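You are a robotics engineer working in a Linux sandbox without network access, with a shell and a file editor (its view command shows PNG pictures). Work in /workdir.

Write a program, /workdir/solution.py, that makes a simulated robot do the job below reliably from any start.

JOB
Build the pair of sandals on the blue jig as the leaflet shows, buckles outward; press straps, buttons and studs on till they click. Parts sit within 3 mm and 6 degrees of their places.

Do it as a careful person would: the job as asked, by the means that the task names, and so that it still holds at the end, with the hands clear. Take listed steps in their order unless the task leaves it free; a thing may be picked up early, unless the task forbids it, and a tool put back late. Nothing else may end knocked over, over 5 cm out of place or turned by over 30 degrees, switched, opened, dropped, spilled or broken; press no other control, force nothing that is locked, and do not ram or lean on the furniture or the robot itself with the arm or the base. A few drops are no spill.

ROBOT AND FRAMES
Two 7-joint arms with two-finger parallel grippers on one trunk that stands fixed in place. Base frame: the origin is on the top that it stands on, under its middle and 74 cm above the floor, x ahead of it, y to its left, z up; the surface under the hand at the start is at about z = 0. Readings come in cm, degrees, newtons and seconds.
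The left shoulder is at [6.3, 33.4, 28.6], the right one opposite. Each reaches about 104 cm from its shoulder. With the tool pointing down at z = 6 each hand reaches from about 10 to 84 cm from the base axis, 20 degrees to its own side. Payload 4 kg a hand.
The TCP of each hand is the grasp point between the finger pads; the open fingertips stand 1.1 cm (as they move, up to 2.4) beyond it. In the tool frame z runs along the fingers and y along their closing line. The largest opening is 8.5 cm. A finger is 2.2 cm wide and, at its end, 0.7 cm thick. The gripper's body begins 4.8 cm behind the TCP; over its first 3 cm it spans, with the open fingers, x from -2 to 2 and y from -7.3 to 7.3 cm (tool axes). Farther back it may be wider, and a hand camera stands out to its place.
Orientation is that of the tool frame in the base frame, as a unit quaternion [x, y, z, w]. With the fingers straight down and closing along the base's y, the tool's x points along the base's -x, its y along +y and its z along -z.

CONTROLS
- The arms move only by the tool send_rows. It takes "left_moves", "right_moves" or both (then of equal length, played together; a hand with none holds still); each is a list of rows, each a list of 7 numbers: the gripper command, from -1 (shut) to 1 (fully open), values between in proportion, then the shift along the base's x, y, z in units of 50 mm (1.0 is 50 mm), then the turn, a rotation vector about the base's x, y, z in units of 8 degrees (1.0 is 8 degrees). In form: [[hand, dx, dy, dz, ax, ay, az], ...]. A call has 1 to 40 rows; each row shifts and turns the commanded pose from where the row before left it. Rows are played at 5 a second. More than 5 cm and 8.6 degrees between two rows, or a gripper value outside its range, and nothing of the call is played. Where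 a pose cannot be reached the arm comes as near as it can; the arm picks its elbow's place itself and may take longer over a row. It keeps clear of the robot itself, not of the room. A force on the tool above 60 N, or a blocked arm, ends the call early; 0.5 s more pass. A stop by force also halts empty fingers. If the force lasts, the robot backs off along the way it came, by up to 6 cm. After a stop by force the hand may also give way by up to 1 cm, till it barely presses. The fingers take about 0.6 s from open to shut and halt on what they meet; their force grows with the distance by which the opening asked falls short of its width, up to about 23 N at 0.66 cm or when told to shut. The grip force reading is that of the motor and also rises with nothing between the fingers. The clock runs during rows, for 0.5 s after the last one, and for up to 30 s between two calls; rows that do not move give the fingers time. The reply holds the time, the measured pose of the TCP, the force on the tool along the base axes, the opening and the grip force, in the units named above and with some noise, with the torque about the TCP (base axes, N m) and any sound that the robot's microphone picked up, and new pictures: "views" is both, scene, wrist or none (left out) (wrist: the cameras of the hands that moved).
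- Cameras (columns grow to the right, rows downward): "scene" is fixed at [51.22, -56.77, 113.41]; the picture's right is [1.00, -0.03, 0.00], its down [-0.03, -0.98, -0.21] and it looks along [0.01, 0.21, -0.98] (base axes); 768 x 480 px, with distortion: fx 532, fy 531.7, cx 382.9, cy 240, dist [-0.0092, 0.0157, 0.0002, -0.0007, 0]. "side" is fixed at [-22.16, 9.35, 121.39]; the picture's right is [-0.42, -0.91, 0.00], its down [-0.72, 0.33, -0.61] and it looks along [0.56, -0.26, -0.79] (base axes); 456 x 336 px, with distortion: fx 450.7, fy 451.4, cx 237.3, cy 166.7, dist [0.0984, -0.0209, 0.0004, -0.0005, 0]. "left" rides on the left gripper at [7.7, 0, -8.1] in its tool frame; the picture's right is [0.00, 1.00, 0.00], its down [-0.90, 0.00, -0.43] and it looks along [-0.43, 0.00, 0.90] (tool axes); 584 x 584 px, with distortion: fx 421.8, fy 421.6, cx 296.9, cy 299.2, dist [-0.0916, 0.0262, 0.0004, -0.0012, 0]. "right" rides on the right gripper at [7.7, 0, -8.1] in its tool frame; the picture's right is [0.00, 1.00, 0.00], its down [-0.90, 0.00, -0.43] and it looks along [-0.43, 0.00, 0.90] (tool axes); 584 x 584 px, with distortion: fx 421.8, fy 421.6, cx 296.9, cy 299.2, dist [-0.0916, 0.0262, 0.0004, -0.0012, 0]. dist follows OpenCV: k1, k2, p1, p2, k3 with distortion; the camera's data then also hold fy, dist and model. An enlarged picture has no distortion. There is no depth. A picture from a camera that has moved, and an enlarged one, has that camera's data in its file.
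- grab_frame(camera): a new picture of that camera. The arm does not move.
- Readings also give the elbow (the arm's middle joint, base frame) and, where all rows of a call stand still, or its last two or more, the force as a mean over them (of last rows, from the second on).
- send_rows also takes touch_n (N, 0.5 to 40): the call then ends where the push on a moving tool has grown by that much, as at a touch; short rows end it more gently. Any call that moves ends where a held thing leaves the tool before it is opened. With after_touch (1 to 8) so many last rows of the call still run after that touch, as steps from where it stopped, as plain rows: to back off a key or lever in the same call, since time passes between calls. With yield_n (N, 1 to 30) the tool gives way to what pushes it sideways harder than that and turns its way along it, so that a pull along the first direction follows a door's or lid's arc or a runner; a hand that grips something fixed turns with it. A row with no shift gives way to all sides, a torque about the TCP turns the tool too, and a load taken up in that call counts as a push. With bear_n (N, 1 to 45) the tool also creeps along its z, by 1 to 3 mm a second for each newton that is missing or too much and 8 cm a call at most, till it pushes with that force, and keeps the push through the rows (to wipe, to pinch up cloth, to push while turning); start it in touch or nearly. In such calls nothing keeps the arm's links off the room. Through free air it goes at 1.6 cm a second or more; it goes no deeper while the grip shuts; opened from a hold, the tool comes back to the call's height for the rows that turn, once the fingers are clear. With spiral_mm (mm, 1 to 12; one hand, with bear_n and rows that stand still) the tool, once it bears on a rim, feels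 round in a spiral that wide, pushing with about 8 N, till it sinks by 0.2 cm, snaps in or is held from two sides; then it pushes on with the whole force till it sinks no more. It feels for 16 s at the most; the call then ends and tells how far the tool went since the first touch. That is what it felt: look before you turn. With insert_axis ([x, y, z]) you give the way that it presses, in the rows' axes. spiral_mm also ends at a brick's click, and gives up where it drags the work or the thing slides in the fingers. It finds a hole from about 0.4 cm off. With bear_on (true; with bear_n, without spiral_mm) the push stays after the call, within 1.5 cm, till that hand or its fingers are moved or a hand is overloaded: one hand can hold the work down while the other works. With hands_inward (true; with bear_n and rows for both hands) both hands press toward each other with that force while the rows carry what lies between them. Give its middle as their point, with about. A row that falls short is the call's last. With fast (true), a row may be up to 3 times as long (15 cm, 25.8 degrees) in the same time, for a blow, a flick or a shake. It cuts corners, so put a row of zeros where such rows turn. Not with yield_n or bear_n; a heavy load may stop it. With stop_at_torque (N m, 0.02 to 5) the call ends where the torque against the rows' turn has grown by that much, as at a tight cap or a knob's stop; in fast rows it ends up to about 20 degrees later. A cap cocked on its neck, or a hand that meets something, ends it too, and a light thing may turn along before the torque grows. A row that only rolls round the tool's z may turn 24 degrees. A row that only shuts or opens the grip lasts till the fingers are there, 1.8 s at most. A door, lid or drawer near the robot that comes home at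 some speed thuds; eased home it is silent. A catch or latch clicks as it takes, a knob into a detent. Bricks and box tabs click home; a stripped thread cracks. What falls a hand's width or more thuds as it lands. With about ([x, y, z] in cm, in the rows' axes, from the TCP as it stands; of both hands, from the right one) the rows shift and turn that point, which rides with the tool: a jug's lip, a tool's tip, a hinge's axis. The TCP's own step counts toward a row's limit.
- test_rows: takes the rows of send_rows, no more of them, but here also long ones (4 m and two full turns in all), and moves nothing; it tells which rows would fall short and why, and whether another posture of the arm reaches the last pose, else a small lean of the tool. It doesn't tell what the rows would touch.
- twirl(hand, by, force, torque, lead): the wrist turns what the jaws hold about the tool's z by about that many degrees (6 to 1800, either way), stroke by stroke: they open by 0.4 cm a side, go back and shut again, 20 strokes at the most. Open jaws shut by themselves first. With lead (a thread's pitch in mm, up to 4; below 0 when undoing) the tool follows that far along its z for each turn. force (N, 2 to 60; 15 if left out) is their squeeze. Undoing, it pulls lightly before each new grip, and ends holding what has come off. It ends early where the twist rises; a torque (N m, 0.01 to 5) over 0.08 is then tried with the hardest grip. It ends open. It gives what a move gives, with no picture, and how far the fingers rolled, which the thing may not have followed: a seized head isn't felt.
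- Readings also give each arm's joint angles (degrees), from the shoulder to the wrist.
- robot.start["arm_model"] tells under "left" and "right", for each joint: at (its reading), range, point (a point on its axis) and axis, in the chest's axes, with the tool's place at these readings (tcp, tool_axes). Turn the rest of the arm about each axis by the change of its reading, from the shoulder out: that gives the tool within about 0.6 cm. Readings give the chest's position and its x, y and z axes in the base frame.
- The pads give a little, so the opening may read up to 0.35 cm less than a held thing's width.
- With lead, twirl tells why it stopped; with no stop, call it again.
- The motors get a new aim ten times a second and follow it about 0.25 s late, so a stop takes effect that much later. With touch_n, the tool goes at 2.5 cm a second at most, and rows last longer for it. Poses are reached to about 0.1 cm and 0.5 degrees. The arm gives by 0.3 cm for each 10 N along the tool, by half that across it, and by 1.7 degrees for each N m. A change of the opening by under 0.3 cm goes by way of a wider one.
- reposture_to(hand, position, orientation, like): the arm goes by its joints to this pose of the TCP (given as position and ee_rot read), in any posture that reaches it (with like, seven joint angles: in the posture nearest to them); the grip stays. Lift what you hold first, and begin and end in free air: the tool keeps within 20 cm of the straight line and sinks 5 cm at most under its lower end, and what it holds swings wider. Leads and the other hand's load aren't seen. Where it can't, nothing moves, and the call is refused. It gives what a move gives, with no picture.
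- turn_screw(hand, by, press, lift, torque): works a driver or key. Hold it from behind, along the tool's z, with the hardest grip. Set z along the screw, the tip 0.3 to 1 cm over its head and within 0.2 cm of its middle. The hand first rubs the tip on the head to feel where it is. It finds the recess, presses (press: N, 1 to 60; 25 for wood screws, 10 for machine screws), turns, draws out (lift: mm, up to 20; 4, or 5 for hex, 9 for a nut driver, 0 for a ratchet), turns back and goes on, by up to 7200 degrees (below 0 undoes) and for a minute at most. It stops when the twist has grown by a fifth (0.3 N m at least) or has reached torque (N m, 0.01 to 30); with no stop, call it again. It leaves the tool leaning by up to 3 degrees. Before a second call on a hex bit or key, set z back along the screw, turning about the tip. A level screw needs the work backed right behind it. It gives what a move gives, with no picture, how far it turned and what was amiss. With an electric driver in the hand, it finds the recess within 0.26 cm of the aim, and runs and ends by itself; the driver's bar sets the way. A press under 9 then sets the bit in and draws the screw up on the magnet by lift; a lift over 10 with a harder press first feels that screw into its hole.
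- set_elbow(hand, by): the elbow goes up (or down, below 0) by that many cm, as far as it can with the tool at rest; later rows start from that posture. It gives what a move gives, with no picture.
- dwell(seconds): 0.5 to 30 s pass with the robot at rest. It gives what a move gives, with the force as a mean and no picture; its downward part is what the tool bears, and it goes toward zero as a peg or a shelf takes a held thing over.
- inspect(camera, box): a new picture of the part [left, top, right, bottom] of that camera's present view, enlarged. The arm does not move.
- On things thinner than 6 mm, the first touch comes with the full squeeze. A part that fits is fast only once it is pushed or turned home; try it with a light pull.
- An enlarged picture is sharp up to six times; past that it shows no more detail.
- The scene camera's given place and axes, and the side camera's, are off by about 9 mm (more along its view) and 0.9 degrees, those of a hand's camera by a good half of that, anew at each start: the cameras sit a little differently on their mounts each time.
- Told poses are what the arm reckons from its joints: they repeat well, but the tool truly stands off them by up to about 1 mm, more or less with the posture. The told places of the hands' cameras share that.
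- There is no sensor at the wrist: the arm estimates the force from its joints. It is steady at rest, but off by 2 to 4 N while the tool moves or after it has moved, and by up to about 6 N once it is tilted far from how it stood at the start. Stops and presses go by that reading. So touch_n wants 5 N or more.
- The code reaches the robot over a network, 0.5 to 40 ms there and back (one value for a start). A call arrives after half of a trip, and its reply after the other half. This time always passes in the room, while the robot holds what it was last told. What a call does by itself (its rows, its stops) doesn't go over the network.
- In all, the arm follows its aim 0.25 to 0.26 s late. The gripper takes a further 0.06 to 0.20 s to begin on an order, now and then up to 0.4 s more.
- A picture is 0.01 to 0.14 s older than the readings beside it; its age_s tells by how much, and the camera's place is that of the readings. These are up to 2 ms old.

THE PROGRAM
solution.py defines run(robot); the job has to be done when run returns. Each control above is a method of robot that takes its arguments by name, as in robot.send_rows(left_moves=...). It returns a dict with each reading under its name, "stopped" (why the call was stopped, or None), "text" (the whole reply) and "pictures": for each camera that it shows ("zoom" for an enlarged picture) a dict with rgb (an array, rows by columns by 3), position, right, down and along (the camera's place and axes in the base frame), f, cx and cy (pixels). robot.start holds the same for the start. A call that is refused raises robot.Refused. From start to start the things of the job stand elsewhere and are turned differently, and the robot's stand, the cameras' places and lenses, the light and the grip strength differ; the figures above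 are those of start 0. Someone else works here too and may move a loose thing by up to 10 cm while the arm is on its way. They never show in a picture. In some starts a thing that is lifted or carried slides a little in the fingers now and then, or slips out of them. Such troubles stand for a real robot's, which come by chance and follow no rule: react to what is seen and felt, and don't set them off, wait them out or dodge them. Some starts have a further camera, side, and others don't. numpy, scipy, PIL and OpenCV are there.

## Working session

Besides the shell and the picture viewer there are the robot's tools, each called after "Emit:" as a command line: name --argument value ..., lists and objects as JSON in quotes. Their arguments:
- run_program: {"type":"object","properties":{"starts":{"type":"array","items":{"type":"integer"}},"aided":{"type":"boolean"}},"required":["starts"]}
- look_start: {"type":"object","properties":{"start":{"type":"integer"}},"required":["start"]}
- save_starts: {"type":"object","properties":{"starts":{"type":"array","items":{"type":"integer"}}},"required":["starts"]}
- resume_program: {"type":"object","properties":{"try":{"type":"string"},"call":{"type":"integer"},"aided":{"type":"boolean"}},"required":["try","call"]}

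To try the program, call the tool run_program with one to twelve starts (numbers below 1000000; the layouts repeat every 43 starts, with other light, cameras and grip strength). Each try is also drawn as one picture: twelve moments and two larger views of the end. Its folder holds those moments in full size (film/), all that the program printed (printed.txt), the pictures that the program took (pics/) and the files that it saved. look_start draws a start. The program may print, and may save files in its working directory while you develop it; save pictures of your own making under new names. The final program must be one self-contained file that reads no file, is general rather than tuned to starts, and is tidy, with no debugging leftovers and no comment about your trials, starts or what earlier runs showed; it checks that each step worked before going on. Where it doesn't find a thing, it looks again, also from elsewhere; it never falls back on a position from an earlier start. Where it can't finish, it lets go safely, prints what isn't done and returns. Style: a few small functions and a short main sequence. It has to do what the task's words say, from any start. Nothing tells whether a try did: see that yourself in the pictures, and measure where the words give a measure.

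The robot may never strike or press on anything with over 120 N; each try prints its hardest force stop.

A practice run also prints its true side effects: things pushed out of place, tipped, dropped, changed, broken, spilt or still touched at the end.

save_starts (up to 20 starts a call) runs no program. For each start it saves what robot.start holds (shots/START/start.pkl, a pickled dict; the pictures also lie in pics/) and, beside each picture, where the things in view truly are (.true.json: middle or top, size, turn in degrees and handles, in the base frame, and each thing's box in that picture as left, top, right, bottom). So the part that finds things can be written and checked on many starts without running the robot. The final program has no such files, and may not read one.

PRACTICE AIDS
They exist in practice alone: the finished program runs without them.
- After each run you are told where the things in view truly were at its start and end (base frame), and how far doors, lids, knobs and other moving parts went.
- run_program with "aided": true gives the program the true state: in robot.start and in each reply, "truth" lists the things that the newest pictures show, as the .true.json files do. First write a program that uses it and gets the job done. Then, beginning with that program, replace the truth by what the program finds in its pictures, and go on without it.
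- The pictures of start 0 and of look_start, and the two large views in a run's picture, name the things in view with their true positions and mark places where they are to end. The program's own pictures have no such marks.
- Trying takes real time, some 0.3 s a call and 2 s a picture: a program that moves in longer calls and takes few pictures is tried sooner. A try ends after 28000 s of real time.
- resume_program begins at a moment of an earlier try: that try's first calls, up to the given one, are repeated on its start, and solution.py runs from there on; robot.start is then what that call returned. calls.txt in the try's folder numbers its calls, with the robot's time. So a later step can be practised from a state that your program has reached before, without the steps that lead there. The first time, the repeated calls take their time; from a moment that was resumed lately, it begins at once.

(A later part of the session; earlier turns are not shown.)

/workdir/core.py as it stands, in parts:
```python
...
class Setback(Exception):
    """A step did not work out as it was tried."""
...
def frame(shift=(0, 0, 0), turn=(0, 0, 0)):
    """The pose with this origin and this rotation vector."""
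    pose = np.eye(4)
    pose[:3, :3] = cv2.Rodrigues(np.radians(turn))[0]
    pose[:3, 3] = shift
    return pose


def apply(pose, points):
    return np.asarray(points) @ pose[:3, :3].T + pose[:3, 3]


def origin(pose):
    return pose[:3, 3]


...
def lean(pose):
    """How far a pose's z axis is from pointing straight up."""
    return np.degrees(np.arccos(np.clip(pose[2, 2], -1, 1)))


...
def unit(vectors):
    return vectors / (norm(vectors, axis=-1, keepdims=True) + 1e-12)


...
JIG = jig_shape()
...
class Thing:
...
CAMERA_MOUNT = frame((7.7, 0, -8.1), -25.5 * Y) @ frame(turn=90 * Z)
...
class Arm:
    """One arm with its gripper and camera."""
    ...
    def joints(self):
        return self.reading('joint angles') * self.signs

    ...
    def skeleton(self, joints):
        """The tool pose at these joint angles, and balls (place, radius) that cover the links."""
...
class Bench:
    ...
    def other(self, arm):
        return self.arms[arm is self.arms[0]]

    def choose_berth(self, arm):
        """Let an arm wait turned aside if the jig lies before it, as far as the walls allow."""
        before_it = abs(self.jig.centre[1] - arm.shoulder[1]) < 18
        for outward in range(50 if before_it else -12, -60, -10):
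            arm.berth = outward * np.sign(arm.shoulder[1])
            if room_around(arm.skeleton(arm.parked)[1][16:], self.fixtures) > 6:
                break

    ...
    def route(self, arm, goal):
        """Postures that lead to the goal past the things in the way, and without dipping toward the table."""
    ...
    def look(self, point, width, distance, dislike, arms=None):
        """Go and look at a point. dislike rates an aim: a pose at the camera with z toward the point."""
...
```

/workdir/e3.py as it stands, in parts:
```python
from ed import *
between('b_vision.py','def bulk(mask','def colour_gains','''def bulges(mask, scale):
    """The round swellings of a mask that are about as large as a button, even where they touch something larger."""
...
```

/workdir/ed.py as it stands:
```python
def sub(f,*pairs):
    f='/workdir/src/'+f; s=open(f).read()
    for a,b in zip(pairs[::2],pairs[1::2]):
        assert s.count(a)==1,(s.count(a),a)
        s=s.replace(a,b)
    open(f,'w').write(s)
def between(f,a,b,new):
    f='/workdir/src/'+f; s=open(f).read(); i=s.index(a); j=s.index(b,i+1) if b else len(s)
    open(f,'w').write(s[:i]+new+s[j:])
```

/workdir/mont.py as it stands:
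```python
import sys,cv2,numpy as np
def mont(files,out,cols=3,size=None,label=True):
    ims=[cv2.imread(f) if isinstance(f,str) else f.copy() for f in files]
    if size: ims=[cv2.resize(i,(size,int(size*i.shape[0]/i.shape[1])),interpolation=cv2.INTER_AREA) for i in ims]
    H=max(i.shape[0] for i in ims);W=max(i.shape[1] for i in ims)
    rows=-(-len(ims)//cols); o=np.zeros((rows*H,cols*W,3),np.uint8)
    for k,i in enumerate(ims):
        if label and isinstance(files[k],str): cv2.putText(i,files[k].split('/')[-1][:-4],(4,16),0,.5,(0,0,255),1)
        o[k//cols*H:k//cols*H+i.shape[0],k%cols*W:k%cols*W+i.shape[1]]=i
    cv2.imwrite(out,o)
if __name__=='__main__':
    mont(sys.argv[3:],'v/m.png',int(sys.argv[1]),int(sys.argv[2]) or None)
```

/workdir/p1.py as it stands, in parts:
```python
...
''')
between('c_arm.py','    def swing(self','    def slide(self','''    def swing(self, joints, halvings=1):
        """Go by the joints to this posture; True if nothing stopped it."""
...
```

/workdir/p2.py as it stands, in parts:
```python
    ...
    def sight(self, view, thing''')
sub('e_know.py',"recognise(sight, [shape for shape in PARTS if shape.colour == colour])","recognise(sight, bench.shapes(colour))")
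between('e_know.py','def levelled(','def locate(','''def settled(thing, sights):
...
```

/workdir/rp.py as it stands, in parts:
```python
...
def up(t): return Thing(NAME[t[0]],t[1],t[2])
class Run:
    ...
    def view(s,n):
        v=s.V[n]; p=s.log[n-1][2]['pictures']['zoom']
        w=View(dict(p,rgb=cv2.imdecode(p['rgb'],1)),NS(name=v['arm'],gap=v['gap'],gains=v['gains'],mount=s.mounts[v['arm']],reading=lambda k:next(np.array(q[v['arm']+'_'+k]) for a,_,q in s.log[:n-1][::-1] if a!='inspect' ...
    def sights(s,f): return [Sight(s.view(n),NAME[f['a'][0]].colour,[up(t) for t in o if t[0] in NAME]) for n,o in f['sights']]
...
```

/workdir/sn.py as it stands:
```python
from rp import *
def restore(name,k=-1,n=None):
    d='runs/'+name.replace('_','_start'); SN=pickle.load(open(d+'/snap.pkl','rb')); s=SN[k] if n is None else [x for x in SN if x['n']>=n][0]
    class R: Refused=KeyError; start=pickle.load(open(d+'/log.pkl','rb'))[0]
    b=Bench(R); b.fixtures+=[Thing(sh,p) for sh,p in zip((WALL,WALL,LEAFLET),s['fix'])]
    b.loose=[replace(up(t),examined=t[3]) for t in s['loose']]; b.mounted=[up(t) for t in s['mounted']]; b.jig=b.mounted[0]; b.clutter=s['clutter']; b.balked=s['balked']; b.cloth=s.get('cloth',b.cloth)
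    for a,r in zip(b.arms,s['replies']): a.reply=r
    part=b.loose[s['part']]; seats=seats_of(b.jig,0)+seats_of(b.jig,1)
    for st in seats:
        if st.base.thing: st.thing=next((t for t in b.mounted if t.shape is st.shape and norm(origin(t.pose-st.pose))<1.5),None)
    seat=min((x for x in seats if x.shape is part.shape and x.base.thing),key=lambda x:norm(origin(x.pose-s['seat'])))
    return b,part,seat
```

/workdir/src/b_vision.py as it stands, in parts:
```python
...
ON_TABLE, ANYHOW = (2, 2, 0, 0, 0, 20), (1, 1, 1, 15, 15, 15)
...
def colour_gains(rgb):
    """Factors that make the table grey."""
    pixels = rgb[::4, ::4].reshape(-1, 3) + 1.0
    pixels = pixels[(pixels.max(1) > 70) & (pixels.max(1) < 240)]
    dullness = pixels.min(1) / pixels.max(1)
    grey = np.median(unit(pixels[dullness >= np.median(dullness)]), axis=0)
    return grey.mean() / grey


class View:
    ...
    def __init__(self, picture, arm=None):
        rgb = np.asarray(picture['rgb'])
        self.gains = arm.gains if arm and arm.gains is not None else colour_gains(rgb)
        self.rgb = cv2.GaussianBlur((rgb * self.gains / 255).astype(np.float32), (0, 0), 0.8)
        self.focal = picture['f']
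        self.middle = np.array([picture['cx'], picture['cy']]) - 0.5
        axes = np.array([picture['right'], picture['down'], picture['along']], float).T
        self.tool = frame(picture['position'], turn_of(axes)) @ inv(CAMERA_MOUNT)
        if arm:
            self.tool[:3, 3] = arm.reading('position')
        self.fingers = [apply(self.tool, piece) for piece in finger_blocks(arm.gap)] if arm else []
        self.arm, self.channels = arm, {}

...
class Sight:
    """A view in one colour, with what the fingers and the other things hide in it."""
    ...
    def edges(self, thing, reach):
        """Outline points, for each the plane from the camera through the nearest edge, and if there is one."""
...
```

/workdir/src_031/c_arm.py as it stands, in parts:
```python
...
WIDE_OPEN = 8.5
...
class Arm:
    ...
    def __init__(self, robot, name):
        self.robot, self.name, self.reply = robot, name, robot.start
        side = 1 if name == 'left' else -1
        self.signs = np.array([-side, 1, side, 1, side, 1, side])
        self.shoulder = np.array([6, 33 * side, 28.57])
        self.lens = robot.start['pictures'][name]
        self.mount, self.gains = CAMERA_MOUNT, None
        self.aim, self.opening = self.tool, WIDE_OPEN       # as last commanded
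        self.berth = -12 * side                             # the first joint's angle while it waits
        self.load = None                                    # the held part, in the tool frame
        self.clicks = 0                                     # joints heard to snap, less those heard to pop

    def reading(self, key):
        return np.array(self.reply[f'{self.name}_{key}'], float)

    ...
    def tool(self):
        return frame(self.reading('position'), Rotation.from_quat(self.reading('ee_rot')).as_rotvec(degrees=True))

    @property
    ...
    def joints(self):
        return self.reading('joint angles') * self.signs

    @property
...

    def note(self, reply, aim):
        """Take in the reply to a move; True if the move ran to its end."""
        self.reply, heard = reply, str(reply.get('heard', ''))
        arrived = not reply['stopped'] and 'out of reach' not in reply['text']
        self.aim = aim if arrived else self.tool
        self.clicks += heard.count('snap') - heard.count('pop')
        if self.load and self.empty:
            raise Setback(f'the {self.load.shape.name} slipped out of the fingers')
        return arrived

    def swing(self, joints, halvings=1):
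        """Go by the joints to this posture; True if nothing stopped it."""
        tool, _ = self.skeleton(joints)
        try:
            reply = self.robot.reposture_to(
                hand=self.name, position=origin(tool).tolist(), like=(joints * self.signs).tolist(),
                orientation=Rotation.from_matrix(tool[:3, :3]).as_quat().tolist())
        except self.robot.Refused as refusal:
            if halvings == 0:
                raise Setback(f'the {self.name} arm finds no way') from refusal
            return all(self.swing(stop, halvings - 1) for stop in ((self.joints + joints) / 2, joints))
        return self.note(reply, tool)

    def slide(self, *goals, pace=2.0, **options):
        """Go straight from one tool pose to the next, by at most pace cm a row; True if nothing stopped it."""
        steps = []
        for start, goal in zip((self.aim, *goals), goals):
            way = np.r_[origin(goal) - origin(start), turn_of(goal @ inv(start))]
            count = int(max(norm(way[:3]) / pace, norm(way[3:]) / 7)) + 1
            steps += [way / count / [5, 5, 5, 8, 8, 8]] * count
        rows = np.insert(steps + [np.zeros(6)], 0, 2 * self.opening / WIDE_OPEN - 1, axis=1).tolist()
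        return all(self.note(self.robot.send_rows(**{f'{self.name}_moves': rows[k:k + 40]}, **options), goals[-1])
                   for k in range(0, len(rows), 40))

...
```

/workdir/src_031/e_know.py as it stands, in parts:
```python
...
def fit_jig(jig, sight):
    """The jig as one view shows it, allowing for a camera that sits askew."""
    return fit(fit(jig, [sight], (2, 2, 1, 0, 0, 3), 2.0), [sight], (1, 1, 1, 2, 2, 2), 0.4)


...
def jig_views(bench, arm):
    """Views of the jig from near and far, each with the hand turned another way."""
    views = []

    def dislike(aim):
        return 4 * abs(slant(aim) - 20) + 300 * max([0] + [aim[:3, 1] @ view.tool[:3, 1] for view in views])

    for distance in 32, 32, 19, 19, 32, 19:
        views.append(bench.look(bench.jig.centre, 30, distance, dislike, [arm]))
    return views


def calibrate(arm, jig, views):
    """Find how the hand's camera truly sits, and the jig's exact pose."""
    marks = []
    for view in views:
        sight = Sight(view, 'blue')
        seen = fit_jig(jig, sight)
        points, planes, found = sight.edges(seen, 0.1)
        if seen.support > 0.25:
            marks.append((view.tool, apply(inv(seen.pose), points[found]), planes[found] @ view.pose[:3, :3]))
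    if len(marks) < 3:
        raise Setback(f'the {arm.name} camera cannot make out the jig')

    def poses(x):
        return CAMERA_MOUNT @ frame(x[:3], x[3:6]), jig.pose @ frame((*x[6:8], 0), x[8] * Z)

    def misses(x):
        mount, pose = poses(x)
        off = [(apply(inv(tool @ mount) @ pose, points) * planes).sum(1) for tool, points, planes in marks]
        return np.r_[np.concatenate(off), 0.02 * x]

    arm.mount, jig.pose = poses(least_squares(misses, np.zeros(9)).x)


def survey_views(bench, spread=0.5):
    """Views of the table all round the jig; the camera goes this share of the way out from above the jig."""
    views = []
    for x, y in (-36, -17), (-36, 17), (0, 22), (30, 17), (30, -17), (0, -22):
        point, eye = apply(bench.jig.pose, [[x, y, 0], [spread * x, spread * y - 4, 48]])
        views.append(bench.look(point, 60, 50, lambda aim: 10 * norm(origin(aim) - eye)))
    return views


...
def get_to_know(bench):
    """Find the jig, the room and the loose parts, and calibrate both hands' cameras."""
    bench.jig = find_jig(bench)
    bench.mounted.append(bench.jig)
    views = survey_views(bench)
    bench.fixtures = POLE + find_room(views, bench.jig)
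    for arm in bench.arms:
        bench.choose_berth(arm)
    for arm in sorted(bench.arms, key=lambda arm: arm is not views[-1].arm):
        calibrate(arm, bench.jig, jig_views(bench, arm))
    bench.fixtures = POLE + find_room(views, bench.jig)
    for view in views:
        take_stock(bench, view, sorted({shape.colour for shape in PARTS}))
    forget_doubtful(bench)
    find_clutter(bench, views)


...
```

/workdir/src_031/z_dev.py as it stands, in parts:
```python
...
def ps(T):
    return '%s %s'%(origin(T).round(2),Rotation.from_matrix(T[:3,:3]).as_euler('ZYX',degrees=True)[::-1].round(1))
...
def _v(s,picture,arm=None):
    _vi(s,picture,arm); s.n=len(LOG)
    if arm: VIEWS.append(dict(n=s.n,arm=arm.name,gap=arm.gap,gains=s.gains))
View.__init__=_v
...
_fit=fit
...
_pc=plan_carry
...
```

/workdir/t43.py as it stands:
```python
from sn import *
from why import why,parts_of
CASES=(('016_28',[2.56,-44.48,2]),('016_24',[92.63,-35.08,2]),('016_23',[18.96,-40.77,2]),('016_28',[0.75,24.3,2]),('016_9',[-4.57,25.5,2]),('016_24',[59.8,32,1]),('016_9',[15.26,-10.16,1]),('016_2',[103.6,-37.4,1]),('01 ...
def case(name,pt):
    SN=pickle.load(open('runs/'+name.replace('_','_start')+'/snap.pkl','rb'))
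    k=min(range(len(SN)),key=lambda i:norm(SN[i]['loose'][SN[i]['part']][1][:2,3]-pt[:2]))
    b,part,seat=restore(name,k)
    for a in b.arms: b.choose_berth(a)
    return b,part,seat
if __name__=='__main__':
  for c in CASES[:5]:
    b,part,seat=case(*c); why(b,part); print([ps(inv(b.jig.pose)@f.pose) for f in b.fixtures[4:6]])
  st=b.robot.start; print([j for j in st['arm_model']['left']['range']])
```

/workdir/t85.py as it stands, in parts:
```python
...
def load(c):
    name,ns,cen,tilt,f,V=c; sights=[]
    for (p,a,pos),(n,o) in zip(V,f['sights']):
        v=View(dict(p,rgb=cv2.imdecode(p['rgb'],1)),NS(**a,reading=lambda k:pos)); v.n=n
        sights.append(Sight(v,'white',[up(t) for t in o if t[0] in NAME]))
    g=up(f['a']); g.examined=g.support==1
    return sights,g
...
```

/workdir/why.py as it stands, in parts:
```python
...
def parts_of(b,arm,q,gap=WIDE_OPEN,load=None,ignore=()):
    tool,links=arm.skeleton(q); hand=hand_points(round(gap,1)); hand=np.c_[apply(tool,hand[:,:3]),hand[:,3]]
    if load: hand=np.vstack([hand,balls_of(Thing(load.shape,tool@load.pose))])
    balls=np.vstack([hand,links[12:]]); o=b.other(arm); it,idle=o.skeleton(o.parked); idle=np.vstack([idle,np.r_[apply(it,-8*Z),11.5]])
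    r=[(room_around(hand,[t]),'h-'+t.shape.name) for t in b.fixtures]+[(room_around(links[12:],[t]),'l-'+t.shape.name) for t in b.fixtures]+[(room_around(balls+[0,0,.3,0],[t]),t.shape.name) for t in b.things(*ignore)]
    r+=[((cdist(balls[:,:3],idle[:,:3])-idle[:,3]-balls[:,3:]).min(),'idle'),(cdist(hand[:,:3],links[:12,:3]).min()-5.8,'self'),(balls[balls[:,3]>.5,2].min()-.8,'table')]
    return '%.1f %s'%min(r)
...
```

View /workdir/v/m.png

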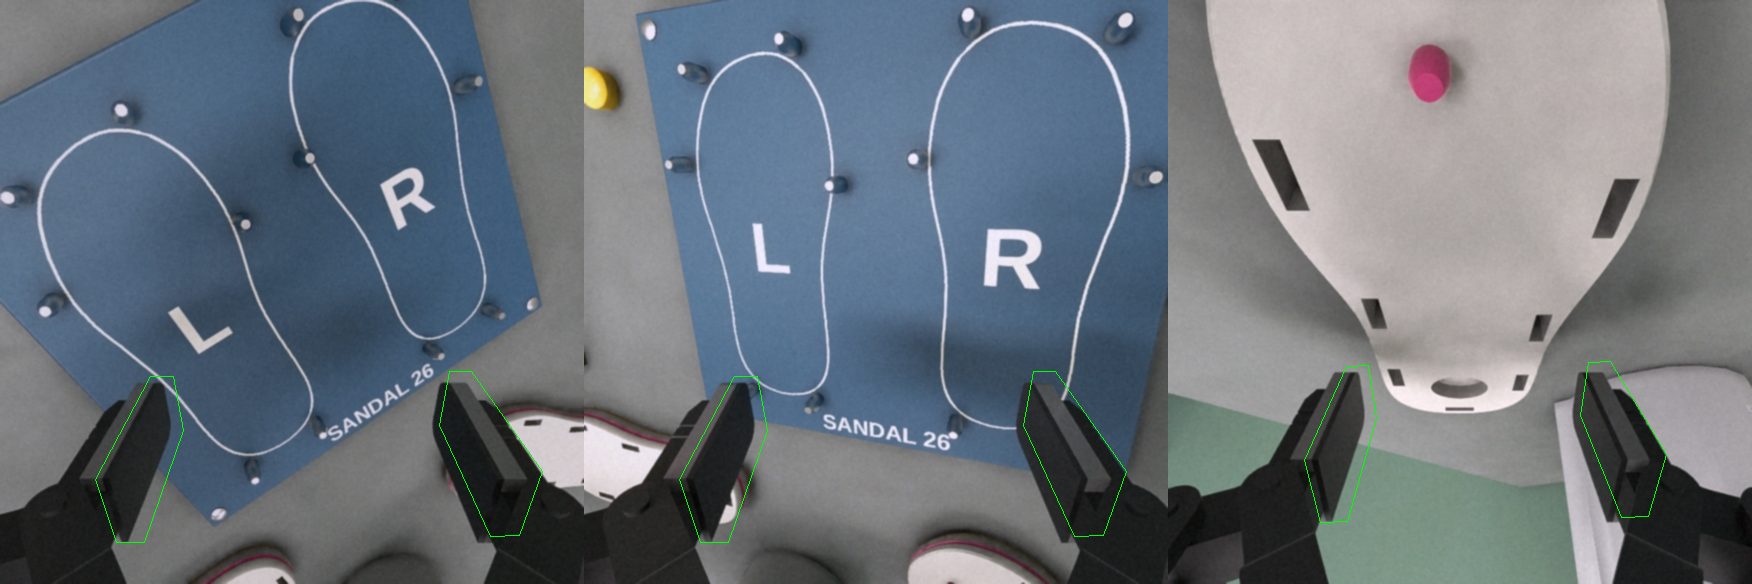

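```bash
cd /workdir && cat > t108.py <<'E'
from rp import *
M=pickle.load(open('marks.pkl','rb'))
class R0: Refused=KeyError
out={}
for (nm,h),(pose,marks) in M.items():
    if len(marks)<3: continue
    R0.start,log=pickle.load(open(f'runs/{nm}/log.pkl','rb')); arm=Arm(R0,h)
    reps=[q for a,_,q in log[:70] if a!='inspect' and not isinstance(q,str)]
    J=[np.array(min(reps,key=lambda q:norm(q[h+'_position']-origin(t)))[h+'_joint angles'])*arm.signs for t,_,_ in marks]
    arm.robot=arm.lens=None; arm.reply=None
    out[nm,h]=(arm,pose,marks,J)
pickle.dump(out,open('marks2.pkl','wb'))
E
python3 t108.py; cat > t109.py <<'E'
from rp import *
M=pickle.load(open('marks2.pkl','rb'))
def solve(arm,pose,marks,J,w=.3):
    def misses(x):
        mount,p=CAMERA_MOUNT@frame(x[:3],x[3:6]),pose@frame((x[6],x[7],0),(0,0,x[8]))
        return np.r_[np.concatenate([(apply(inv(t@inv(arm.skeleton(j)[0])@arm.skeleton(j+np.r_[0,x[9:],0])[0]@mount)@p,P)*pl).sum(1) for (t,P,pl),j in zip(marks,J)]),.02*x[:9],w*x[9:]]
    r=least_squares(misses,np.zeros(14)); return '%.2f %s %s'%(r.cost,r.x[:9],r.x[9:])
for k,v in M.items(): print(k[0][9:],k[1][0],solve(*v,1e3)[:4],solve(*v))
E
python3 t109.py
```

```text
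101 r 0.48 0.42 [-0.31 -0.07  0.6   0.65 -0.04  0.24  0.38 -0.6  -0.24] [ 0.04 -0.02 -0.03 -0.02 -0.  ]
101 l 1.53 1.32 [ 0.06  0.28 -0.38 -0.18  0.17 -0.   -0.05 -0.12  0.01] [ 0.02 -0.21  0.07  0.11 -0.07]
103 r 0.61 0.46 [-0.16  0.11  0.94  0.2   0.17 -0.21 -0.04 -0.15  0.24] [ 0.07  0.   -0.01  0.02  0.03]
103 l 0.67 0.55 [ 0.2   0.25 -0.39 -0.32 -0.37 -0.25 -0.08 -0.06 -0.17] [ 0.11 -0.07 -0.    0.04  0.03]
87 r 0.78 0.67 [ 0.36 -0.53  1.65 -0.13  0.29  0.59 -0.39 -0.69 -0.62] [-0.1   0.12  0.08  0.02 -0.04]
87 l 1.80 0.81 [ 0.14 -0.21  0.05  0.23 -0.17  0.06 -0.04  0.07  0.14] [ 0.01  0.15  0.07  0.02 -0.05]
89 r 0.66 0.52 [-0.5   0.47 -1.28 -0.17  0.42 -0.51  0.11  0.83  0.44] [ 0.06 -0.08 -0.12 -0.03  0.09]
89 l 0.71 0.50 [ 0.04  0.32  0.13  0.34 -0.38 -0.25  0.    0.03  0.2 ] [ 0.07  0.1  -0.01 -0.07 -0.03]
91 r 0.63 0.59 [ 0.5  -0.67  0.77  0.39  0.15  0.04  0.41  0.9  -0.05] [ 0.05 -0.02  0.01 -0.   -0.02]
91 l 0.80 0.68 [ 0.27 -0.2  -0.27 -0.06  0.35  0.27  0.04 -0.01 -0.28] [ 0.04 -0.02 -0.06  0.04 -0.01]
92 r 0.57 0.50 [ 0.34 -0.05  0.36  0.26  0.28 -0.12  0.47  0.53 -0.25] [ 0.14  0.04 -0.1  -0.03  0.05]
92 l 1.18 1.06 [-0.39  0.39 -0.59  0.09 -0.35  0.34 -0.05  0.04 -0.01] [ 0.07 -0.   -0.11  0.    0.04]
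93 r 0.47 0.37 [-0.2   0.44 -0.04 -0.08 -0.13 -0.51  0.05 -0.58  0.51] [ 0.04  0.01 -0.04  0.01  0.  ]
93 l 0.73 0.48 [ 0.09 -0.2   0.83 -0.22 -0.38  0.02 -0.02  0.02  0.05] [ 0.01  0.03 -0.08  0.05  0.01]
94 r 1.79 0.54 [-0.9   0.49  0.22  1.12 -0.2   0.54  0.92  0.45 -0.68] [-0.07 -0.04 -0.02  0.12  0.08]
94 l 0.54 0.41 [ 0.09  0.02 -0.17 -0.13 -0.47  0.01  0.06  0.05 -0.7 ] [-0.05  0.03  0.05  0.03 -0.06]
95 r 0.49 0.40 [-0.19  0.23 -0.41  0.08 -0.01 -0.18  0.19  0.31  0.14] [ 0.07 -0.05 -0.07  0.01  0.01]
95 l 1.14 0.85 [-0.79  0.28 -0.88 -0.3  -0.2   0.34  0.01 -0.03 -0.43] [ 0.11 -0.14 -0.06  0.1   0.01]
96 r 0.64 0.52 [-0.01  0.57  0.84  0.04 -0.17  0.37 -0.27  0.38 -0.49] [ 0.09 -0.11 -0.06  0.01  0.02]
96 l 0.44 0.38 [ 0.01 -0.17  0.62 -0.12  0.24  0.23 -0.01 -0.01 -0.06] [-0.03 -0.06  0.05  0.01 -0.04]
97 l 0.60 0.44 [-0.43  0.56  0.92  0.32  0.1   0.21  1.01  0.35  0.05] [-0.06 -0.01 -0.02 -0.05 -0.04]
97 r 0.70 0.44 [-0.17  0.58 -0.29 -0.38 -0.59 -0.17  0.03  0.08  0.12] [ 0.12 -0.03 -0.12  0.06  0.02]
99 r 0.82 0.47 [-0.21 -0.23  0.31  0.23  0.08  0.02  0.38 -0.19 -0.05] [ 0.09 -0.06 -0.08 -0.01  0.01]
99 l 0.38 0.32 [ 0.78 -0.13  1.04  0.27  0.37  0.21 -0.02 -0.01  0.17] [ 0.07 -0.01  0.01 -0.03 -0.  ]
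105 r 0.60 0.53 [ 0.14  0.61  0.36  0.17  0.06 -0.39 -0.41  0.2   0.27] [ 0.08 -0.12 -0.04  0.02  0.01]
105 l 0.89 0.41 [ 0.09  0.31 -0.55  0.08 -0.46 -0.1   0.01 -0.    0.01] [ 0.03 -0.05  0.03  0.09 -0.08]
106 l 0.72 0.69 [ 0.43 -0.39  0.11 -0.27 -0.17 -0.13  0.32  0.28  0.16] [ 0.06 -0.03 -0.03  0.02  0.01]
106 r 0.51 0.44 [-0.12  0.19 -0.24 -0.27  0.1  -0.05 -0.03  0.01 -0.25] [ 0.1  -0.06 -0.05 -0.01  0.03]
107 r 0.76 0.49 [-0.22  0.08  0.25  0.21  0.22  0.36  0.01 -0.14 -0.42] [ 0.1  -0.06 -0.06  0.05  0.08]
108 r 0.98 0.76 [-0.03  0.18 -0.58 -0.27  0.34  1.08  0.09 -0.52 -0.05] [ 0.05  0.15  0.02  0.04 -0.04]
108 l 0.91 0.65 [ 0.13 -0.39 -0.68  0.11 -0.04 -0.25  0.   -0.12  0.07] [ 0.16 -0.05 -0.09  0.04  0.07]
109 r 0.61 0.56 [-0.62  0.54 -0.27 -0.02  0.53 -0.49  0.02  0.61  0.43] [ 0.05 -0.14  0.07  0.06 -0.03]
109 l 0.61 0.43 [ 0.68  0.13  0.18 -0.59  0.28  0.29 -0.02 -0.05 -0.04] [-0.04  0.01 -0.01 -0.14 -0.02]
110 r 1.20 0.74 [-0.06 -0.23  0.21  0.06  0.6   0.3  -0.01 -0.56 -0.32] [ 0.11 -0.13 -0.07  0.01 -0.  ]
110 l 0.78 0.50 [-0.07  0.21  0.44 -0.56 -0.04 -0.05  0.05  0.03  0.3 ] [ 0.13  0.02 -0.12 -0.07  0.03]
111 r 0.74 0.69 [ 0.02  0.   -0.84  0.14 -0.23 -0.14  0.4   0.2  -0.02] [-0.04 -0.12  0.05  0.03 -0.04]
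111 l 0.69 0.61 [-0.1   0.01 -0.48  0.25  0.26  0.2  -0.04 -0.05 -0.07] [ 0.12 -0.07 -0.06  0.02  0.03]
112 l 0.63 0.44 [ 0.16 -0.16  0.66  0.21  0.13 -0.39 -0.06 -0.33  0.36] [ 0.06 -0.03 -0.07  0.05  0.03]
112 r 0.54 0.44 [-0.58 -0.07 -0.56  0.31 -0.05  0.12  0.06  0.   -0.45] [ 0.08 -0.11  0.01  0.   -0.01]
113 r 0.48 0.39 [-0.23  0.53 -0.02  0.3  -0.03 -0.14 -0.1   0.33  0.24] [ 0.14  0.11 -0.09  0.03  0.07]
113 l 1.15 0.42 [-0.46  0.19  0.32 -0.59  0.8  -0.02 -0.03 -0.06 -0.65] [ 0.26  0.02 -0.12 -0.15  0.05]
114 r 0.68 0.54 [ 0.04  0.53  0.18  0.22  0.1   0.55  0.3   0.44 -0.55] [ 0.1  -0.08 -0.14 -0.05  0.12]
114 l 9.19 0.50 [-0.16 -0.37 -0.79  0.07 -0.18 -0.3   0.22 -0.22  0.44] [-0.29 -0.03  0.18 -0.39 -0.44]
115 r 0.52 0.40 [-0.08 -0.05  0.44 -0.21 -0.47  0.24  0.5   0.31 -0.45] [ 0.09 -0.18 -0.09 -0.04  0.09]
115 l 0.77 0.55 [ 0.23 -0.   -1.24 -0.1   0.7   0.13  0.11 -0.09  0.31] [-0.05 -0.13 -0.02 -0.05 -0.01]
```

```bash
cd /workdir && cp -r src src_033 && cat > e1.py <<'E'
from ed import *
between('e_know.py','def calibrate(','def survey_views(','''def jig_marks(bench, arm):
    """For each view that shows the jig: points of the jig, and planes through the camera on which they are seen."""
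    marks = []
    for view in jig_views(bench, arm):
        sight = Sight(view, 'blue')
        seen = fit_jig(bench.jig, sight)
        points, planes, found = sight.edges(seen, 0.1)
        if seen.support > 0.25:
            marks.append((view, apply(inv(seen.pose), points[found]), planes[found] @ view.pose[:3, :3]))
    if len(marks) < 3:
        raise Setback(f'the {arm.name} camera cannot make out the jig')
    return marks


def reconcile(arm, jig, marks, trust_in_jig, trust_in_joints):
    """Set the camera's mount and the joints' offsets that explain the marks. Returns the misfit and the jig's pose."""
    trust = np.repeat([0.02, trust_in_joints, trust_in_jig, 0.02], [6, 6, 2, 1])

    def unpack(x):
        return CAMERA_MOUNT @ frame(x[:3], x[3:6]), np.r_[x[6:12], 0], jig.pose @ frame((*x[12:14], 0), x[14] * Z)

    def misses(x):
        mount, offsets, pose = unpack(x)
        off = [(apply(inv(view.tool @ arm.deviation(view.joints, offsets) @ mount) @ pose, points) * planes).sum(1)
               for view, points, planes in marks]
        return np.r_[np.concatenate(off), trust * x]

    solution = least_squares(misses, np.zeros(15))
    arm.mount, arm.offsets, pose = unpack(solution.x)
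    return solution.cost, pose


def calibrate(bench, arms):
    """Find the jig's exact pose and how the cameras sit; where that leaves a misfit, also how the joints misread."""
    marks, misfits = {}, {}
    for arm in arms:
        marks[arm] = jig_marks(bench, arm)
        misfits[arm], pose = reconcile(arm, bench.jig, marks[arm], 0.02, 300)
        if misfits[arm] == min(misfits.values()):
            bench.jig.pose = pose
    for arm in arms:
        if misfits[arm] > 2:
            reconcile(arm, bench.jig, marks[arm], 3, 0.3)


''')
sub('e_know.py','''    for arm in sorted(bench.arms, key=lambda arm: arm is not views[-1].arm):
        calibrate(arm, bench.jig, jig_views(bench, arm))
''','''    calibrate(bench, [views[-1].arm, bench.other(views[-1].arm)])
''','''    for distance in 32, 32, 19, 19, 32, 19:
''','''    if arm.gains is None:       # a camera's first picture sets its colour balance, so it must show mostly table
        bench.look(bench.jig.centre, 70, 48, dislike, [arm])
    for distance in 32, 32, 19, 19, 32, 19:
''')
sub('b_vision.py','''            self.tool[:3, 3] = arm.reading('position')
''','''            self.tool[:3, 3] = arm.reading('position')
            self.tool, self.joints = self.tool @ arm.correction, arm.joints
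''','''    """Factors that make the table grey."""
    pixels = rgb[::4, ::4].reshape(-1, 3) + 1.0
    pixels = pixels[(pixels.max(1) > 70) & (pixels.max(1) < 240)]
    dullness = pixels.min(1) / pixels.max(1)
    grey = np.median(unit(pixels[dullness >= np.median(dullness)]), axis=0)
''','''    """Factors that make the table grey."""
    pixels = rgb[::4, ::4].reshape(-1, 3) + 1.0
    pixels = pixels[(pixels.max(1) > 70) & (pixels.max(1) < 240)]
    dullness = pixels.min(1) / pixels.max(1)
    grey = np.median(unit(pixels[dullness >= np.median(dullness)]), axis=0)
''')
sub('c_arm.py','''        self.aim, self.opening = self.tool, WIDE_OPEN       # as last commanded
''','''        self.offsets = np.zeros(7)                          # how far the joints truly stand off their readings
        self.aim, self.opening = self.tool, WIDE_OPEN       # as last commanded
''','''        return frame(self.reading('position'), Rotation.from_quat(self.reading('ee_rot')).as_rotvec(degrees=True))
''','''        turn = Rotation.from_quat(self.reading('ee_rot')).as_rotvec(degrees=True)
        return frame(self.reading('position'), turn) @ self.correction

    @property
    def correction(self):
        """The true tool pose in the frame of the told one."""
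        return self.deviation(self.joints - self.offsets, self.offsets)
''','''        return self.reading('joint angles') * self.signs
''','''        return self.reading('joint angles') * self.signs + self.offsets
''','''    def note(self, reply, aim):
        """Take in the reply to a move; True if the move ran to its end."""
''','''    def deviation(self, joints, offsets):
        """How the tool moves, in its own frame, when the joints turn on by these offsets."""
        return inv(self.skeleton(joints)[0]) @ self.skeleton(joints + offsets)[0]

    def note(self, reply, order):
        """Take in the reply to a move to the ordered pose; True if the move ran to its end."""
''','''        self.aim = aim if arrived else self.tool
''','''        self.aim = order @ self.correction if arrived else self.tool
''','''        tool, _ = self.skeleton(joints)
        try:
            reply = self.robot.reposture_to(
                hand=self.name, position=origin(tool).tolist(), like=(joints * self.signs).tolist(),
                orientation=Rotation.from_matrix(tool[:3, :3]).as_quat().tolist())
''','''        order, _ = self.skeleton(joints - self.offsets)
        try:
            reply = self.robot.reposture_to(
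                hand=self.name, position=origin(order).tolist(), like=(joints * self.signs).tolist(),
                orientation=Rotation.from_matrix(order[:3, :3]).as_quat().tolist())
''','''        return self.note(reply, tool)
''','''        return self.note(reply, order)
''','''        steps = []
        for start, goal in zip((self.aim, *goals), goals):
''','''        steps, orders = [], np.array([self.aim, *goals]) @ inv(self.correction)
        for start, goal in zip(orders, orders[1:]):
''','''**options), goals[-1])''','''**options), orders[-1])''')
E
python3 e1.py && sh build.sh && sed -i "s/gains=v\['gains'\],mount=/gains=v['gains'],correction=v.get('corr',np.eye(4)),joints=None,mount=/" rp.py && sed -i "s/gap=arm.gap,gains=s.gains))/gap=arm.gap,gains=s.gains,corr=arm.correction))/" src/z_dev.py && cat >> src/z_dev.py <<'E'
_rc=reconcile
def reconcile(arm,*a):
    c,p=_rc(arm,*a); print('CAL',arm.name,'%.2f'%c,ps(p),ps(inv(CAMERA_MOUNT)@arm.mount),arm.offsets); return c,p
E
sh build.sh; cat resume.py; cat > t110.py <<'E'
from rp import *
M=pickle.load(open('marks2.pkl','rb'))
def test(nm,h,mx=700):
    r=Run(nm); arm,pose,marks,J=M[nm,h]; o='left' if h=='right' else 'right'
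    mk=lambda k:[(NS(tool=t,joints=j),P,pl) for (t,P,pl),j in zip(*M[nm,k][2:])]
    c,pose=S._rc(M[nm,o][0],Thing(JIG,M[nm,o][1]),mk(o),.02,300)
    for tj,to in (.02,300),(3,.3),(3,1),(1,.3),(6,.3):
        c,p=S._rc(arm,Thing(JIG,pose),mk(h),tj,to); r.mounts[h]=arm.mount
        for n,v in r.V.items():
            if v['arm']==h:
                q=next(q for a,_,q in r.log[:n-1][::-1] if a!='inspect' and not isinstance(q,str)); v['corr']=arm.deviation(np.array(q[h+'_joint angles'])*arm.signs,arm.offsets)
        D=[];seen=set()
        for f in r.fits:
            key=tuple(sorted(n for n,_ in f['sights']))
            if f['who']=='make_out' and len(f['sights'])==2 and f['a'][2]>.6 and f['n']<mx and key not in seen and any(r.V[n]['arm']==h for n in key):
                seen.add(key); si=r.sights(f); a=up(f['a']); T=[S._fit(S._fit(a,[s],ON_TABLE,1.5),[s],ON_TABLE,.5) for s in si]
                if min(t.support for t in T)>.5 and lean(a.pose)<1: D.append(norm(T[0].centre-T[1].centre))
        print(nm,tj,to,'%.2f'%c,arm.offsets,'%.3f'%np.mean(D),np.array(D))
test('033_start114','left');test('028_start94','right',2000);test('028_start87','left',2000);test('033_start113','left',2000)
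E
python3 t110.py
```

```text
# python3 resume.py 023_51 n stalls -> solution.py that restores the bench from the first snapshot at or after call n
import sys,pickle,os
os.system('sh build.sh')
name,n=sys.argv[1],int(sys.argv[2]); d='/workdir/runs/'+name.replace('_','_start')
s=[x for x in pickle.load(open(d+'/snap.pkl','rb')) if x['n']>=n][0]
start=pickle.load(open(d+'/log.pkl','rb'))[0]; V,F,M=pickle.load(open(d+'/fits.pkl','rb'))
import numpy as np,base64,zlib
lens={h:dict(start['pictures'][h],rgb=[0]*584) for h in M}
gains={v['arm']:v['gains'] for v in V}
blob=base64.b64encode(zlib.compress(pickle.dumps((dict(s,replies=None),lens,M,gains))))
open('solution.py','a').write('''
import base64,zlib
_S,_L,_M,_G=pickle.loads(zlib.decompress(base64.b64decode(%r)))
LIMIT=700
def _run(robot):
    robot.start['pictures']=_L; s=_S
    NAME={x.name:x for x in PARTS+[JIG]}; up=lambda t:Thing(NAME[t[0]],t[1],t[2])
    b=Bench(robot); b.fixtures+=[Thing(sh,p) for sh,p in zip((WALL,WALL,LEAFLET),s['fix'])]
    b.loose=[replace(up(t),examined=t[3]) for t in s['loose']]; b.mounted=[up(t) for t in s['mounted']]; b.jig=b.mounted[0]; b.clutter=s['clutter']; b.cloth=s.get('cloth',b.cloth)
    for a in b.arms: a.mount=_M[a.name]; a.gains=_G.get(a.name); b.choose_berth(a)
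    part=b.loose[s['part']]; steps=list(zip(seats_of(b.jig,0),seats_of(b.jig,1))); b.upset.add(part.shape); b.stalls=%s
    for st in sum(steps,()):
        if st.base.thing: st.thing=next((t for t in b.mounted if t.shape is st.shape and norm(origin(t.pose-st.pose))<1.5),None)
        if st.thing: b.unmounted.remove(st.shape)
    do_step(b,[p for p in steps if any(x.shape is part.shape for x in p)][0])
'''%(blob,sys.argv[3] if len(sys.argv)>3 else 0))
print('resume at call',s['n'])
033_start114 0.02 300 9.18 [-0.  0. -0. -0. -0. -0.  0.] 0.353 [0.67 0.34 0.52 0.51 0.23 0.52 0.29 0.7  0.04 0.18 0.29 0.25 0.5  0.48 0.35 0.29 0.35 0.   0.34 0.18 0.32 0.48 0.5  0.18 0.3  0.49 0.24]
033_start114 3 0.3 0.53 [ 0.35 -0.26 -0.01  0.17 -0.39 -0.43  0.  ] 0.095 [0.09 0.05 0.16 0.11 0.07 0.13 0.06 0.29 0.07 0.1  0.17 0.06 0.16 0.04 0.03 0.06 0.27 0.02 0.1  0.18 0.07 0.03 0.01 0.13 0.05 0.04 0.03]
033_start114 3 1 0.75 [ 0.24 -0.17  0.05  0.1  -0.4  -0.38  0.  ] 0.090 [0.08 0.06 0.14 0.11 0.07 0.1  0.03 0.28 0.05 0.12 0.14 0.08 0.13 0.05 0.08 0.08 0.17 0.01 0.1  0.19 0.03 0.05 0.04 0.14 0.02 0.03 0.03]
033_start114 1 0.3 0.51 [ 0.32 -0.28 -0.02  0.17 -0.39 -0.44  0.  ] 0.100 [0.08 0.06 0.16 0.1  0.07 0.14 0.07 0.3  0.07 0.08 0.18 0.05 0.18 0.04 0.02 0.06 0.3  0.02 0.11 0.2  0.08 0.03 0.02 0.15 0.05 0.05 0.03]
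033_start114 6 0.3 0.56 [ 0.34 -0.23 -0.    0.18 -0.39 -0.42  0.  ] 0.093 [0.09 0.04 0.16 0.13 0.06 0.11 0.06 0.27 0.07 0.12 0.17 0.07 0.15 0.03 0.05 0.06 0.24 0.02 0.09 0.17 0.06 0.04 0.02 0.12 0.04 0.02 0.04]
028_start94 0.02 300 1.79 [-0. -0.  0.  0.  0.  0.  0.] 0.161 [0.21 0.31 0.12 0.14 0.15 0.09 0.1  0.2  0.2  0.22 0.2  0.1  0.25 0.1  0.05 0.1  0.14 0.17 0.14 0.14 0.26 0.17]
028_start94 3 0.3 0.54 [-0.07 -0.07 -0.05 -0.03  0.12  0.08  0.  ] 0.076 [0.1  0.15 0.03 0.   0.06 0.02 0.11 0.05 0.07 0.11 0.11 0.06 0.15 0.07 0.09 0.04 0.07 0.07 0.04 0.09 0.11 0.09]
028_start94 3 1 0.56 [-0.06 -0.07 -0.05 -0.02  0.12  0.08  0.  ] 0.078 [0.1  0.15 0.03 0.   0.06 0.02 0.1  0.06 0.07 0.11 0.12 0.09 0.15 0.06 0.08 0.04 0.07 0.07 0.04 0.09 0.11 0.09]
028_start94 1 0.3 0.54 [-0.06 -0.07 -0.05 -0.02  0.12  0.08  0.  ] 0.079 [0.1  0.15 0.03 0.   0.06 0.02 0.11 0.06 0.07 0.11 0.11 0.09 0.15 0.07 0.09 0.04 0.07 0.07 0.04 0.1  0.11 0.09]
028_start94 6 0.3 0.54 [-0.07 -0.07 -0.05 -0.03  0.12  0.08  0.  ] 0.076 [0.1  0.15 0.03 0.   0.06 0.02 0.11 0.04 0.07 0.11 0.11 0.06 0.15 0.07 0.09 0.04 0.07 0.07 0.04 0.09 0.11 0.09]
028_start87 0.02 300 1.80 [ 0.  0.  0.  0.  0. -0.  0.] 0.158 [0.1  0.24 0.12 0.18]
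028_start87 3 0.3 0.82 [-0.05  0.    0.15  0.06  0.03 -0.06  0.  ] 0.094 [0.07 0.05 0.12 0.13]
028_start87 3 1 0.83 [-0.04  0.01  0.14  0.06  0.03 -0.05  0.  ] 0.093 [0.08 0.05 0.12 0.13]
028_start87 1 0.3 0.82 [-0.05  0.01  0.15  0.07  0.02 -0.05  0.  ] 0.098 [0.1  0.07 0.12 0.11]
028_start87 6 0.3 0.82 [-0.05 -0.    0.15  0.06  0.03 -0.06  0.  ] 0.091 [0.06 0.04 0.12 0.15]
033_start113 0.02 300 1.15 [ 0.  0. -0.  0. -0.  0.  0.] 0.109 [0.1  0.11 0.13 0.1 ]
033_start113 3 0.3 0.43 [ 0.05  0.24  0.01 -0.12 -0.15  0.05  0.  ] 0.186 [0.21 0.04 0.18 0.32]
033_start113 3 1 0.47 [ 0.06  0.2  -0.   -0.09 -0.14  0.03  0.  ] 0.189 [0.21 0.06 0.18 0.31]
033_start113 1 0.3 0.42 [ 0.04  0.26  0.02 -0.12 -0.15  0.05  0.  ] 0.180 [0.2  0.01 0.18 0.32]
033_start113 6 0.3 0.43 [ 0.06  0.22  0.   -0.11 -0.15  0.04  0.  ] 0.193 [0.21 0.07 0.18 0.31]
```

```bash
cd /workdir && python3 - <<'E'
from ed import *
sub('e_know.py','misfits[arm] > 2:','misfits[arm] > 1.5:','marks[arm], 3, 0.3)','marks[arm], 3, 0.7)')
E
sh build.sh; for s in 104 106 111 112; do grep -B3 -A3 'no free way' runs/033_start$s/log.txt | cut -c1-170; echo ==; done; cat t91.py; grep -h END runs/033*/printed.txt
```

```text
  see #243 #241 left heel strap (0.89) -> left heel strap [15.57 44.39  0.  ] [-0.  -0.  24.9] 0.93 cpu 0.6
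PLAN left heel strap [15.57 44.39  0.  ] [-0.  -0.  24.9] 0.93 right tilt 20 cost 232 128 home cpu 0.2
   #244 t442 repo l p[37.37 26.28 54.79] F[1. 0. 0.] gap 8.53 [  7   0  -5  62   0 110 -88] 
Setback: the right arm has no free way.
   #245 t446 repo l p[28.66 45.84 15.32] F[ 2. -1.  1.] gap 8.53 [ -20   40    1   99    8   86 -128] 
   #247 t450 repo l p[15.77 52.46 18.12] F[-0. -1. -0.] gap 8.53 [-72  20   3 116  -9  72 -96] 
  see #246 #248 left heel strap (0.93) -> left heel strap [15.59 44.41  0.  ] [ 0.  -0.  24.7] 0.98 cpu 0.6
PLAN left heel strap [15.59 44.41  0.  ] [ 0.  -0.  24.7] 0.98 right tilt 20 cost 523 144 home cpu 0.2
   #249 t455 repo l p[37.37 26.33 54.76] F[1. 0. 0.] gap 8.53 [  1   0 -11  62   0 110 -95] 
Setback: the right arm has no free way.
   #250 t459 repo l p[28.58 45.85 15.36] F[ 1. -0. -0.] gap 8.53 [ -20   40    1  100    8   86 -128] 
   #252 t463 repo l p[15.76 52.51 18.11] F[ 1. -1.  0.] gap 8.53 [-71  20   5 116  -9  72 -95] 
  see #253 #251 left heel strap (0.98) -> left heel strap [15.57 44.42  0.  ] [-0.  -0.  24.7] 0.99 cpu 0.5
PLAN left heel strap [15.57 44.42  0.  ] [-0.  -0.  24.7] 0.99 right tilt 20 cost 225 107 RELAY [47.19 18.76  0.  ] [0. 0. 0.] cpu 2.1
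   #254 t470 repo l p[37.34 26.24 54.79] F[ 1.  0. -0.] gap 8.53 [  0   0 -12  62   0 110 -95] 
Setback: the right arm has no free way.
   #255 t474 repo l p[28.58 45.87 15.34] F[ 1. -1. -0.] gap 8.53 [ -20   40    1  100    8   86 -129] 
   #257 t477 repo l p[15.74 52.57 18.15] F[ 1. -1.  1.] gap 8.53 [-71  20   4 116  -9  72 -95] 
  see #258 #256 left heel strap (0.99) -> left heel strap [15.56 44.38  0.  ] [-0.   0.  24.7] 0.99 cpu 0.5
==
  see #421 #419 right middle strap (0.70) -> right middle strap [ 54.67 -32.26   0.  ] [  0.   -0.  102.9] 0.97 cpu 0.4
  fit #419 face_buckle right middle strap [-0.03  0.02 -0.  ] [ 0.   0.  -0.1] 0.98
PLAN right middle strap [ 54.67 -32.26   0.  ] [  0.   -0.  102.9] 0.97 right tilt 0 cost 40 25 home cpu 0.1
Setback: the left arm has no free way.
   #422 t827 repo l p[ 23.14 -22.    29.15] F[-1. -0.  1.] gap 8.53 [81 37  0 59 15 83 -8] 
   #423 t829 repo l p[14.48  2.1  54.78] F[-2. -1.  2.] gap 8.53 [ 73   0  -2  62   0 110 -17] 
   #424 t833 repo l p[26.46  8.34 54.73] F[-3.  0.  1.] gap 8.53 [ 58   0   8  62   0 110 -80] 
==
   #471 t844 repo r p[ 45.85 -67.35  12.06] F[ 1.  0. -2.] gap 8.51 [-62  37  -1 127  63 -41 -40] 
  see #470 #472 green button (1.00) -> green button [ 59.33 -69.91   0.  ] [-0.  -0.   1.3] 1.00 cpu 0.2
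PLAN green button [ 59.33 -69.91   0.  ] [-0.  -0.   1.3] 1.0 right tilt 0 cost 28 22 home cpu 0.7
Setback: the right arm has no free way.
   #473 t848 repo r p[ 45.88 -67.35  12.06] F[ 0. -1. -1.] gap 8.51 [-62  37  -1 127  63 -41 -40] 
   #475 t852 repo r p[ 54.93 -62.17  16.16] F[ 2. -1. -0.] gap 8.51 [-21  31   0 103  41  28  22] 
  see #474 #476 green button (1.00) -> green button [ 59.35 -69.92   0.  ] [-0.  -0.   8.7] 1.00 cpu 0.1
==
   #349 t778 repo l p[ 22.33 -24.6   18.86] F[ 2.  1. -0.] gap 8.53 [ 70  29   3  99 -28  26 139] 
  see #350 #348 right footbed (0.95) -> right footbed [ 22.88 -33.89   1.7 ] [   0.     0.  -115.9] 0.91 cpu 0.4
PLAN right footbed [ 22.88 -33.89   1.7 ] [   0.     0.  -115.9] 0.91 left tilt 10 cost 99 64 home cpu 0.1
Setback: the left arm has no free way.
   #351 t781 repo l p[ 22.35 -24.45  18.89] F[ 2. -0. -0.] gap 8.53 [ 67  29  -2  99 -24  25 135] 
   #353 t785 repo l p[ 34.14 -24.66  14.77] F[2. 0. 0.] gap 8.53 [ 42  58  -1  64 -51  75  97] 
  see #352 #354 right footbed (0.91) -> right footbed [ 22.86 -33.9    1.7 ] [  -0.    0. -116.] 0.85 cpu 0.3
--
  fit #519 face_buckle left toe strap [0.07 0.04 0.  ] [0.  0.  0.3] 0.99
PLAN left toe strap [17.17 37.06 -0.  ] [  -0.     0.  -112.1] 0.91 right tilt 10 cost 122 61 home cpu 0.1
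   #523 t1077 repo l p[37.36 26.27 54.82] F[1. 1. 0.] gap 8.53 [  7   0  -5  62   0 110 135] 
Setback: the right arm has no free way.
   #524 t1082 repo l p[28.46 46.36 15.83] F[ 2. -1.  0.] gap 8.53 [-36  43   0  95  -4  92 154] 
   #526 t1085 repo l p[27.04 30.26 18.31] F[ 0. -0. -1.] gap 8.53 [ 17  27  -2 112   9  79 120] 
  see #527 #525 left toe strap (0.91) -> left toe strap [17.22 37.02  0.  ] [ 0.  -0.  68.2] 0.94 cpu 0.3
==
from t43 import *
SN=pickle.load(open('runs/027_start57/snap.pkl','rb'))
for k,s in enumerate(SN):
    nm=s['loose'][s['part']][0]
    if nm in('right footbed','left heel strap'):
        b,part,seat=restore('027_57',k)
        for a in b.arms: b.choose_berth(a)
        pick,put=S._pc(b,part,seat); arm=pick.arm
        print(k,nm,arm.name,[(a.joints.round(),a.parked.round()) for a in b.arms],pick.joints.round())
        for a,goal in ((b.other(arm),b.other(arm).parked),(arm,pick.joints)):
            try: print('  ok',a.name,len(b.route(a,goal)))
            except Setback as e:
                print('  ',e,parts_of(b,a,a.joints),parts_of(b,a,goal),[parts_of(b,a,q)+' z%.0f'%a.skeleton(q)[0][2,3] for q in np.linspace(a.joints,goal,8)])
print(ps(b.jig.pose),[ps(f.pose) for f in b.fixtures[4:]])
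END sim 1360 real 1926 cpu 135 pics 206
END sim 1566 real 2200 cpu 177 pics 242
END sim 1344 real 1845 cpu 148 pics 203
END sim 81 real 128 cpu 7 pics 20
END sim 1256 real 1724 cpu 105 pics 176
END sim 1297 real 1829 cpu 156 pics 181
END sim 1112 real 1540 cpu 78 pics 176
END sim 1008 real 1437 cpu 75 pics 165
END sim 1636 real 2367 cpu 248 pics 244
END sim 1081 real 1527 cpu 83 pics 172
END sim 2178 real 3301 cpu 637 pics 281
END sim 1176 real 1661 cpu 108 pics 172
```

```bash
cd /workdir && cat > t111.py <<'E'
from t43 import *
import time
for nm,n in ('033_104',243),('033_106',421),('033_111',472),('033_112',350),('033_112',519):
        b,part,seat=restore(nm,n=n)
        for a in b.arms: b.choose_berth(a)
        pick,put=S._pc(b,part,seat); arm=pick.arm
        print(nm,part.shape.name,arm.name,[(a.joints.round(),a.berth) for a in b.arms],pick.joints.round())
        for a,goal in ((b.other(arm),b.other(arm).parked),(arm,pick.joints)):
            t=time.time()
            try: print('  ok',a.name,len(b.route(a,goal)),'%.1f'%(time.time()-t))
            except Setback as e:
                print('  ',e,'%.1f'%(time.time()-t),[parts_of(b,a,q)+' z%.0f'%a.skeleton(q)[0][2,3] for q in np.linspace(a.joints,goal,8)],parts_of(b,a,a.parked))
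E
python3 t111.py
```

```text
033_104 left heel strap right [(array([ 53.,  23.,   3., 112.,  -3.,  75., -88.]), np.float64(-12.0)), (array([  8.,   0.,   4.,  62.,  -0., 110.,  88.]), np.float64(12.0))] [ 77.  58.   0.  44.  14.  63. -43.]
  ok left 1 0.0
  ok right 3 1.5
033_106 right middle strap right [(array([-75.,  64.,   1.,  35.,  38.,  75., -17.]), np.float64(-12.0)), (array([  6.,   0.,   6.,  62.,  -0., 110.,  -8.]), np.float64(12.0))] [  1.  34.   0.  93.  -0.  53. -12.]
  ok left 3 1.7
  ok right 1 0.0
033_111 green button right [(array([-15.,  -0.,   3.,  62.,   0., 110., -44.]), np.float64(-12.0)), (array([-62.,  37.,   1., 127., -63., -41.,  40.]), np.float64(-50.0))] [ -35.   55.    0.   50.    0.   75. -126.]
  ok left 1 0.0
   the right arm has no free way 0.9 ['3.5 h-wall z12', '-4.8 h-wall z10', '-10.6 h-wall z9', '-13.8 h-wall z9', '-13.7 h-wall z9', '-10.5 h-wall z10', '-5.1 h-wall z11', '2.0 h-wall z13'] 10.9 h-wall
033_112 right footbed left [(array([-70.,  29.,   3.,  99., -28.,  26., 139.]), np.float64(-12.0)), (array([   7.,    0.,    5.,   62.,    0.,  110., -102.]), np.float64(12.0))] [-74.  72.   0.  15.  -7. 100. -49.]
  ok right 1 0.0
   the left arm has no free way 1.5 ['5.9 idle z19', '1.1 idle z18', '-0.4 idle z18', '2.0 idle z17', '2.1 idle z16', '2.3 idle z15', '3.6 idle z14', '4.1 idle z13'] 21.3 self
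033_112 left toe strap right [(array([ 21.,  38.,  -1.,  99.,  -0.,  88., 135.]), np.float64(-12.0)), (array([  19.,   -0.,   -8.,   62.,    0.,  110., -151.]), np.float64(12.0))] [75. 66.  0. 27. 10. 86. 97.]
  ok left 1 0.0
  ok right 3 1.9
```

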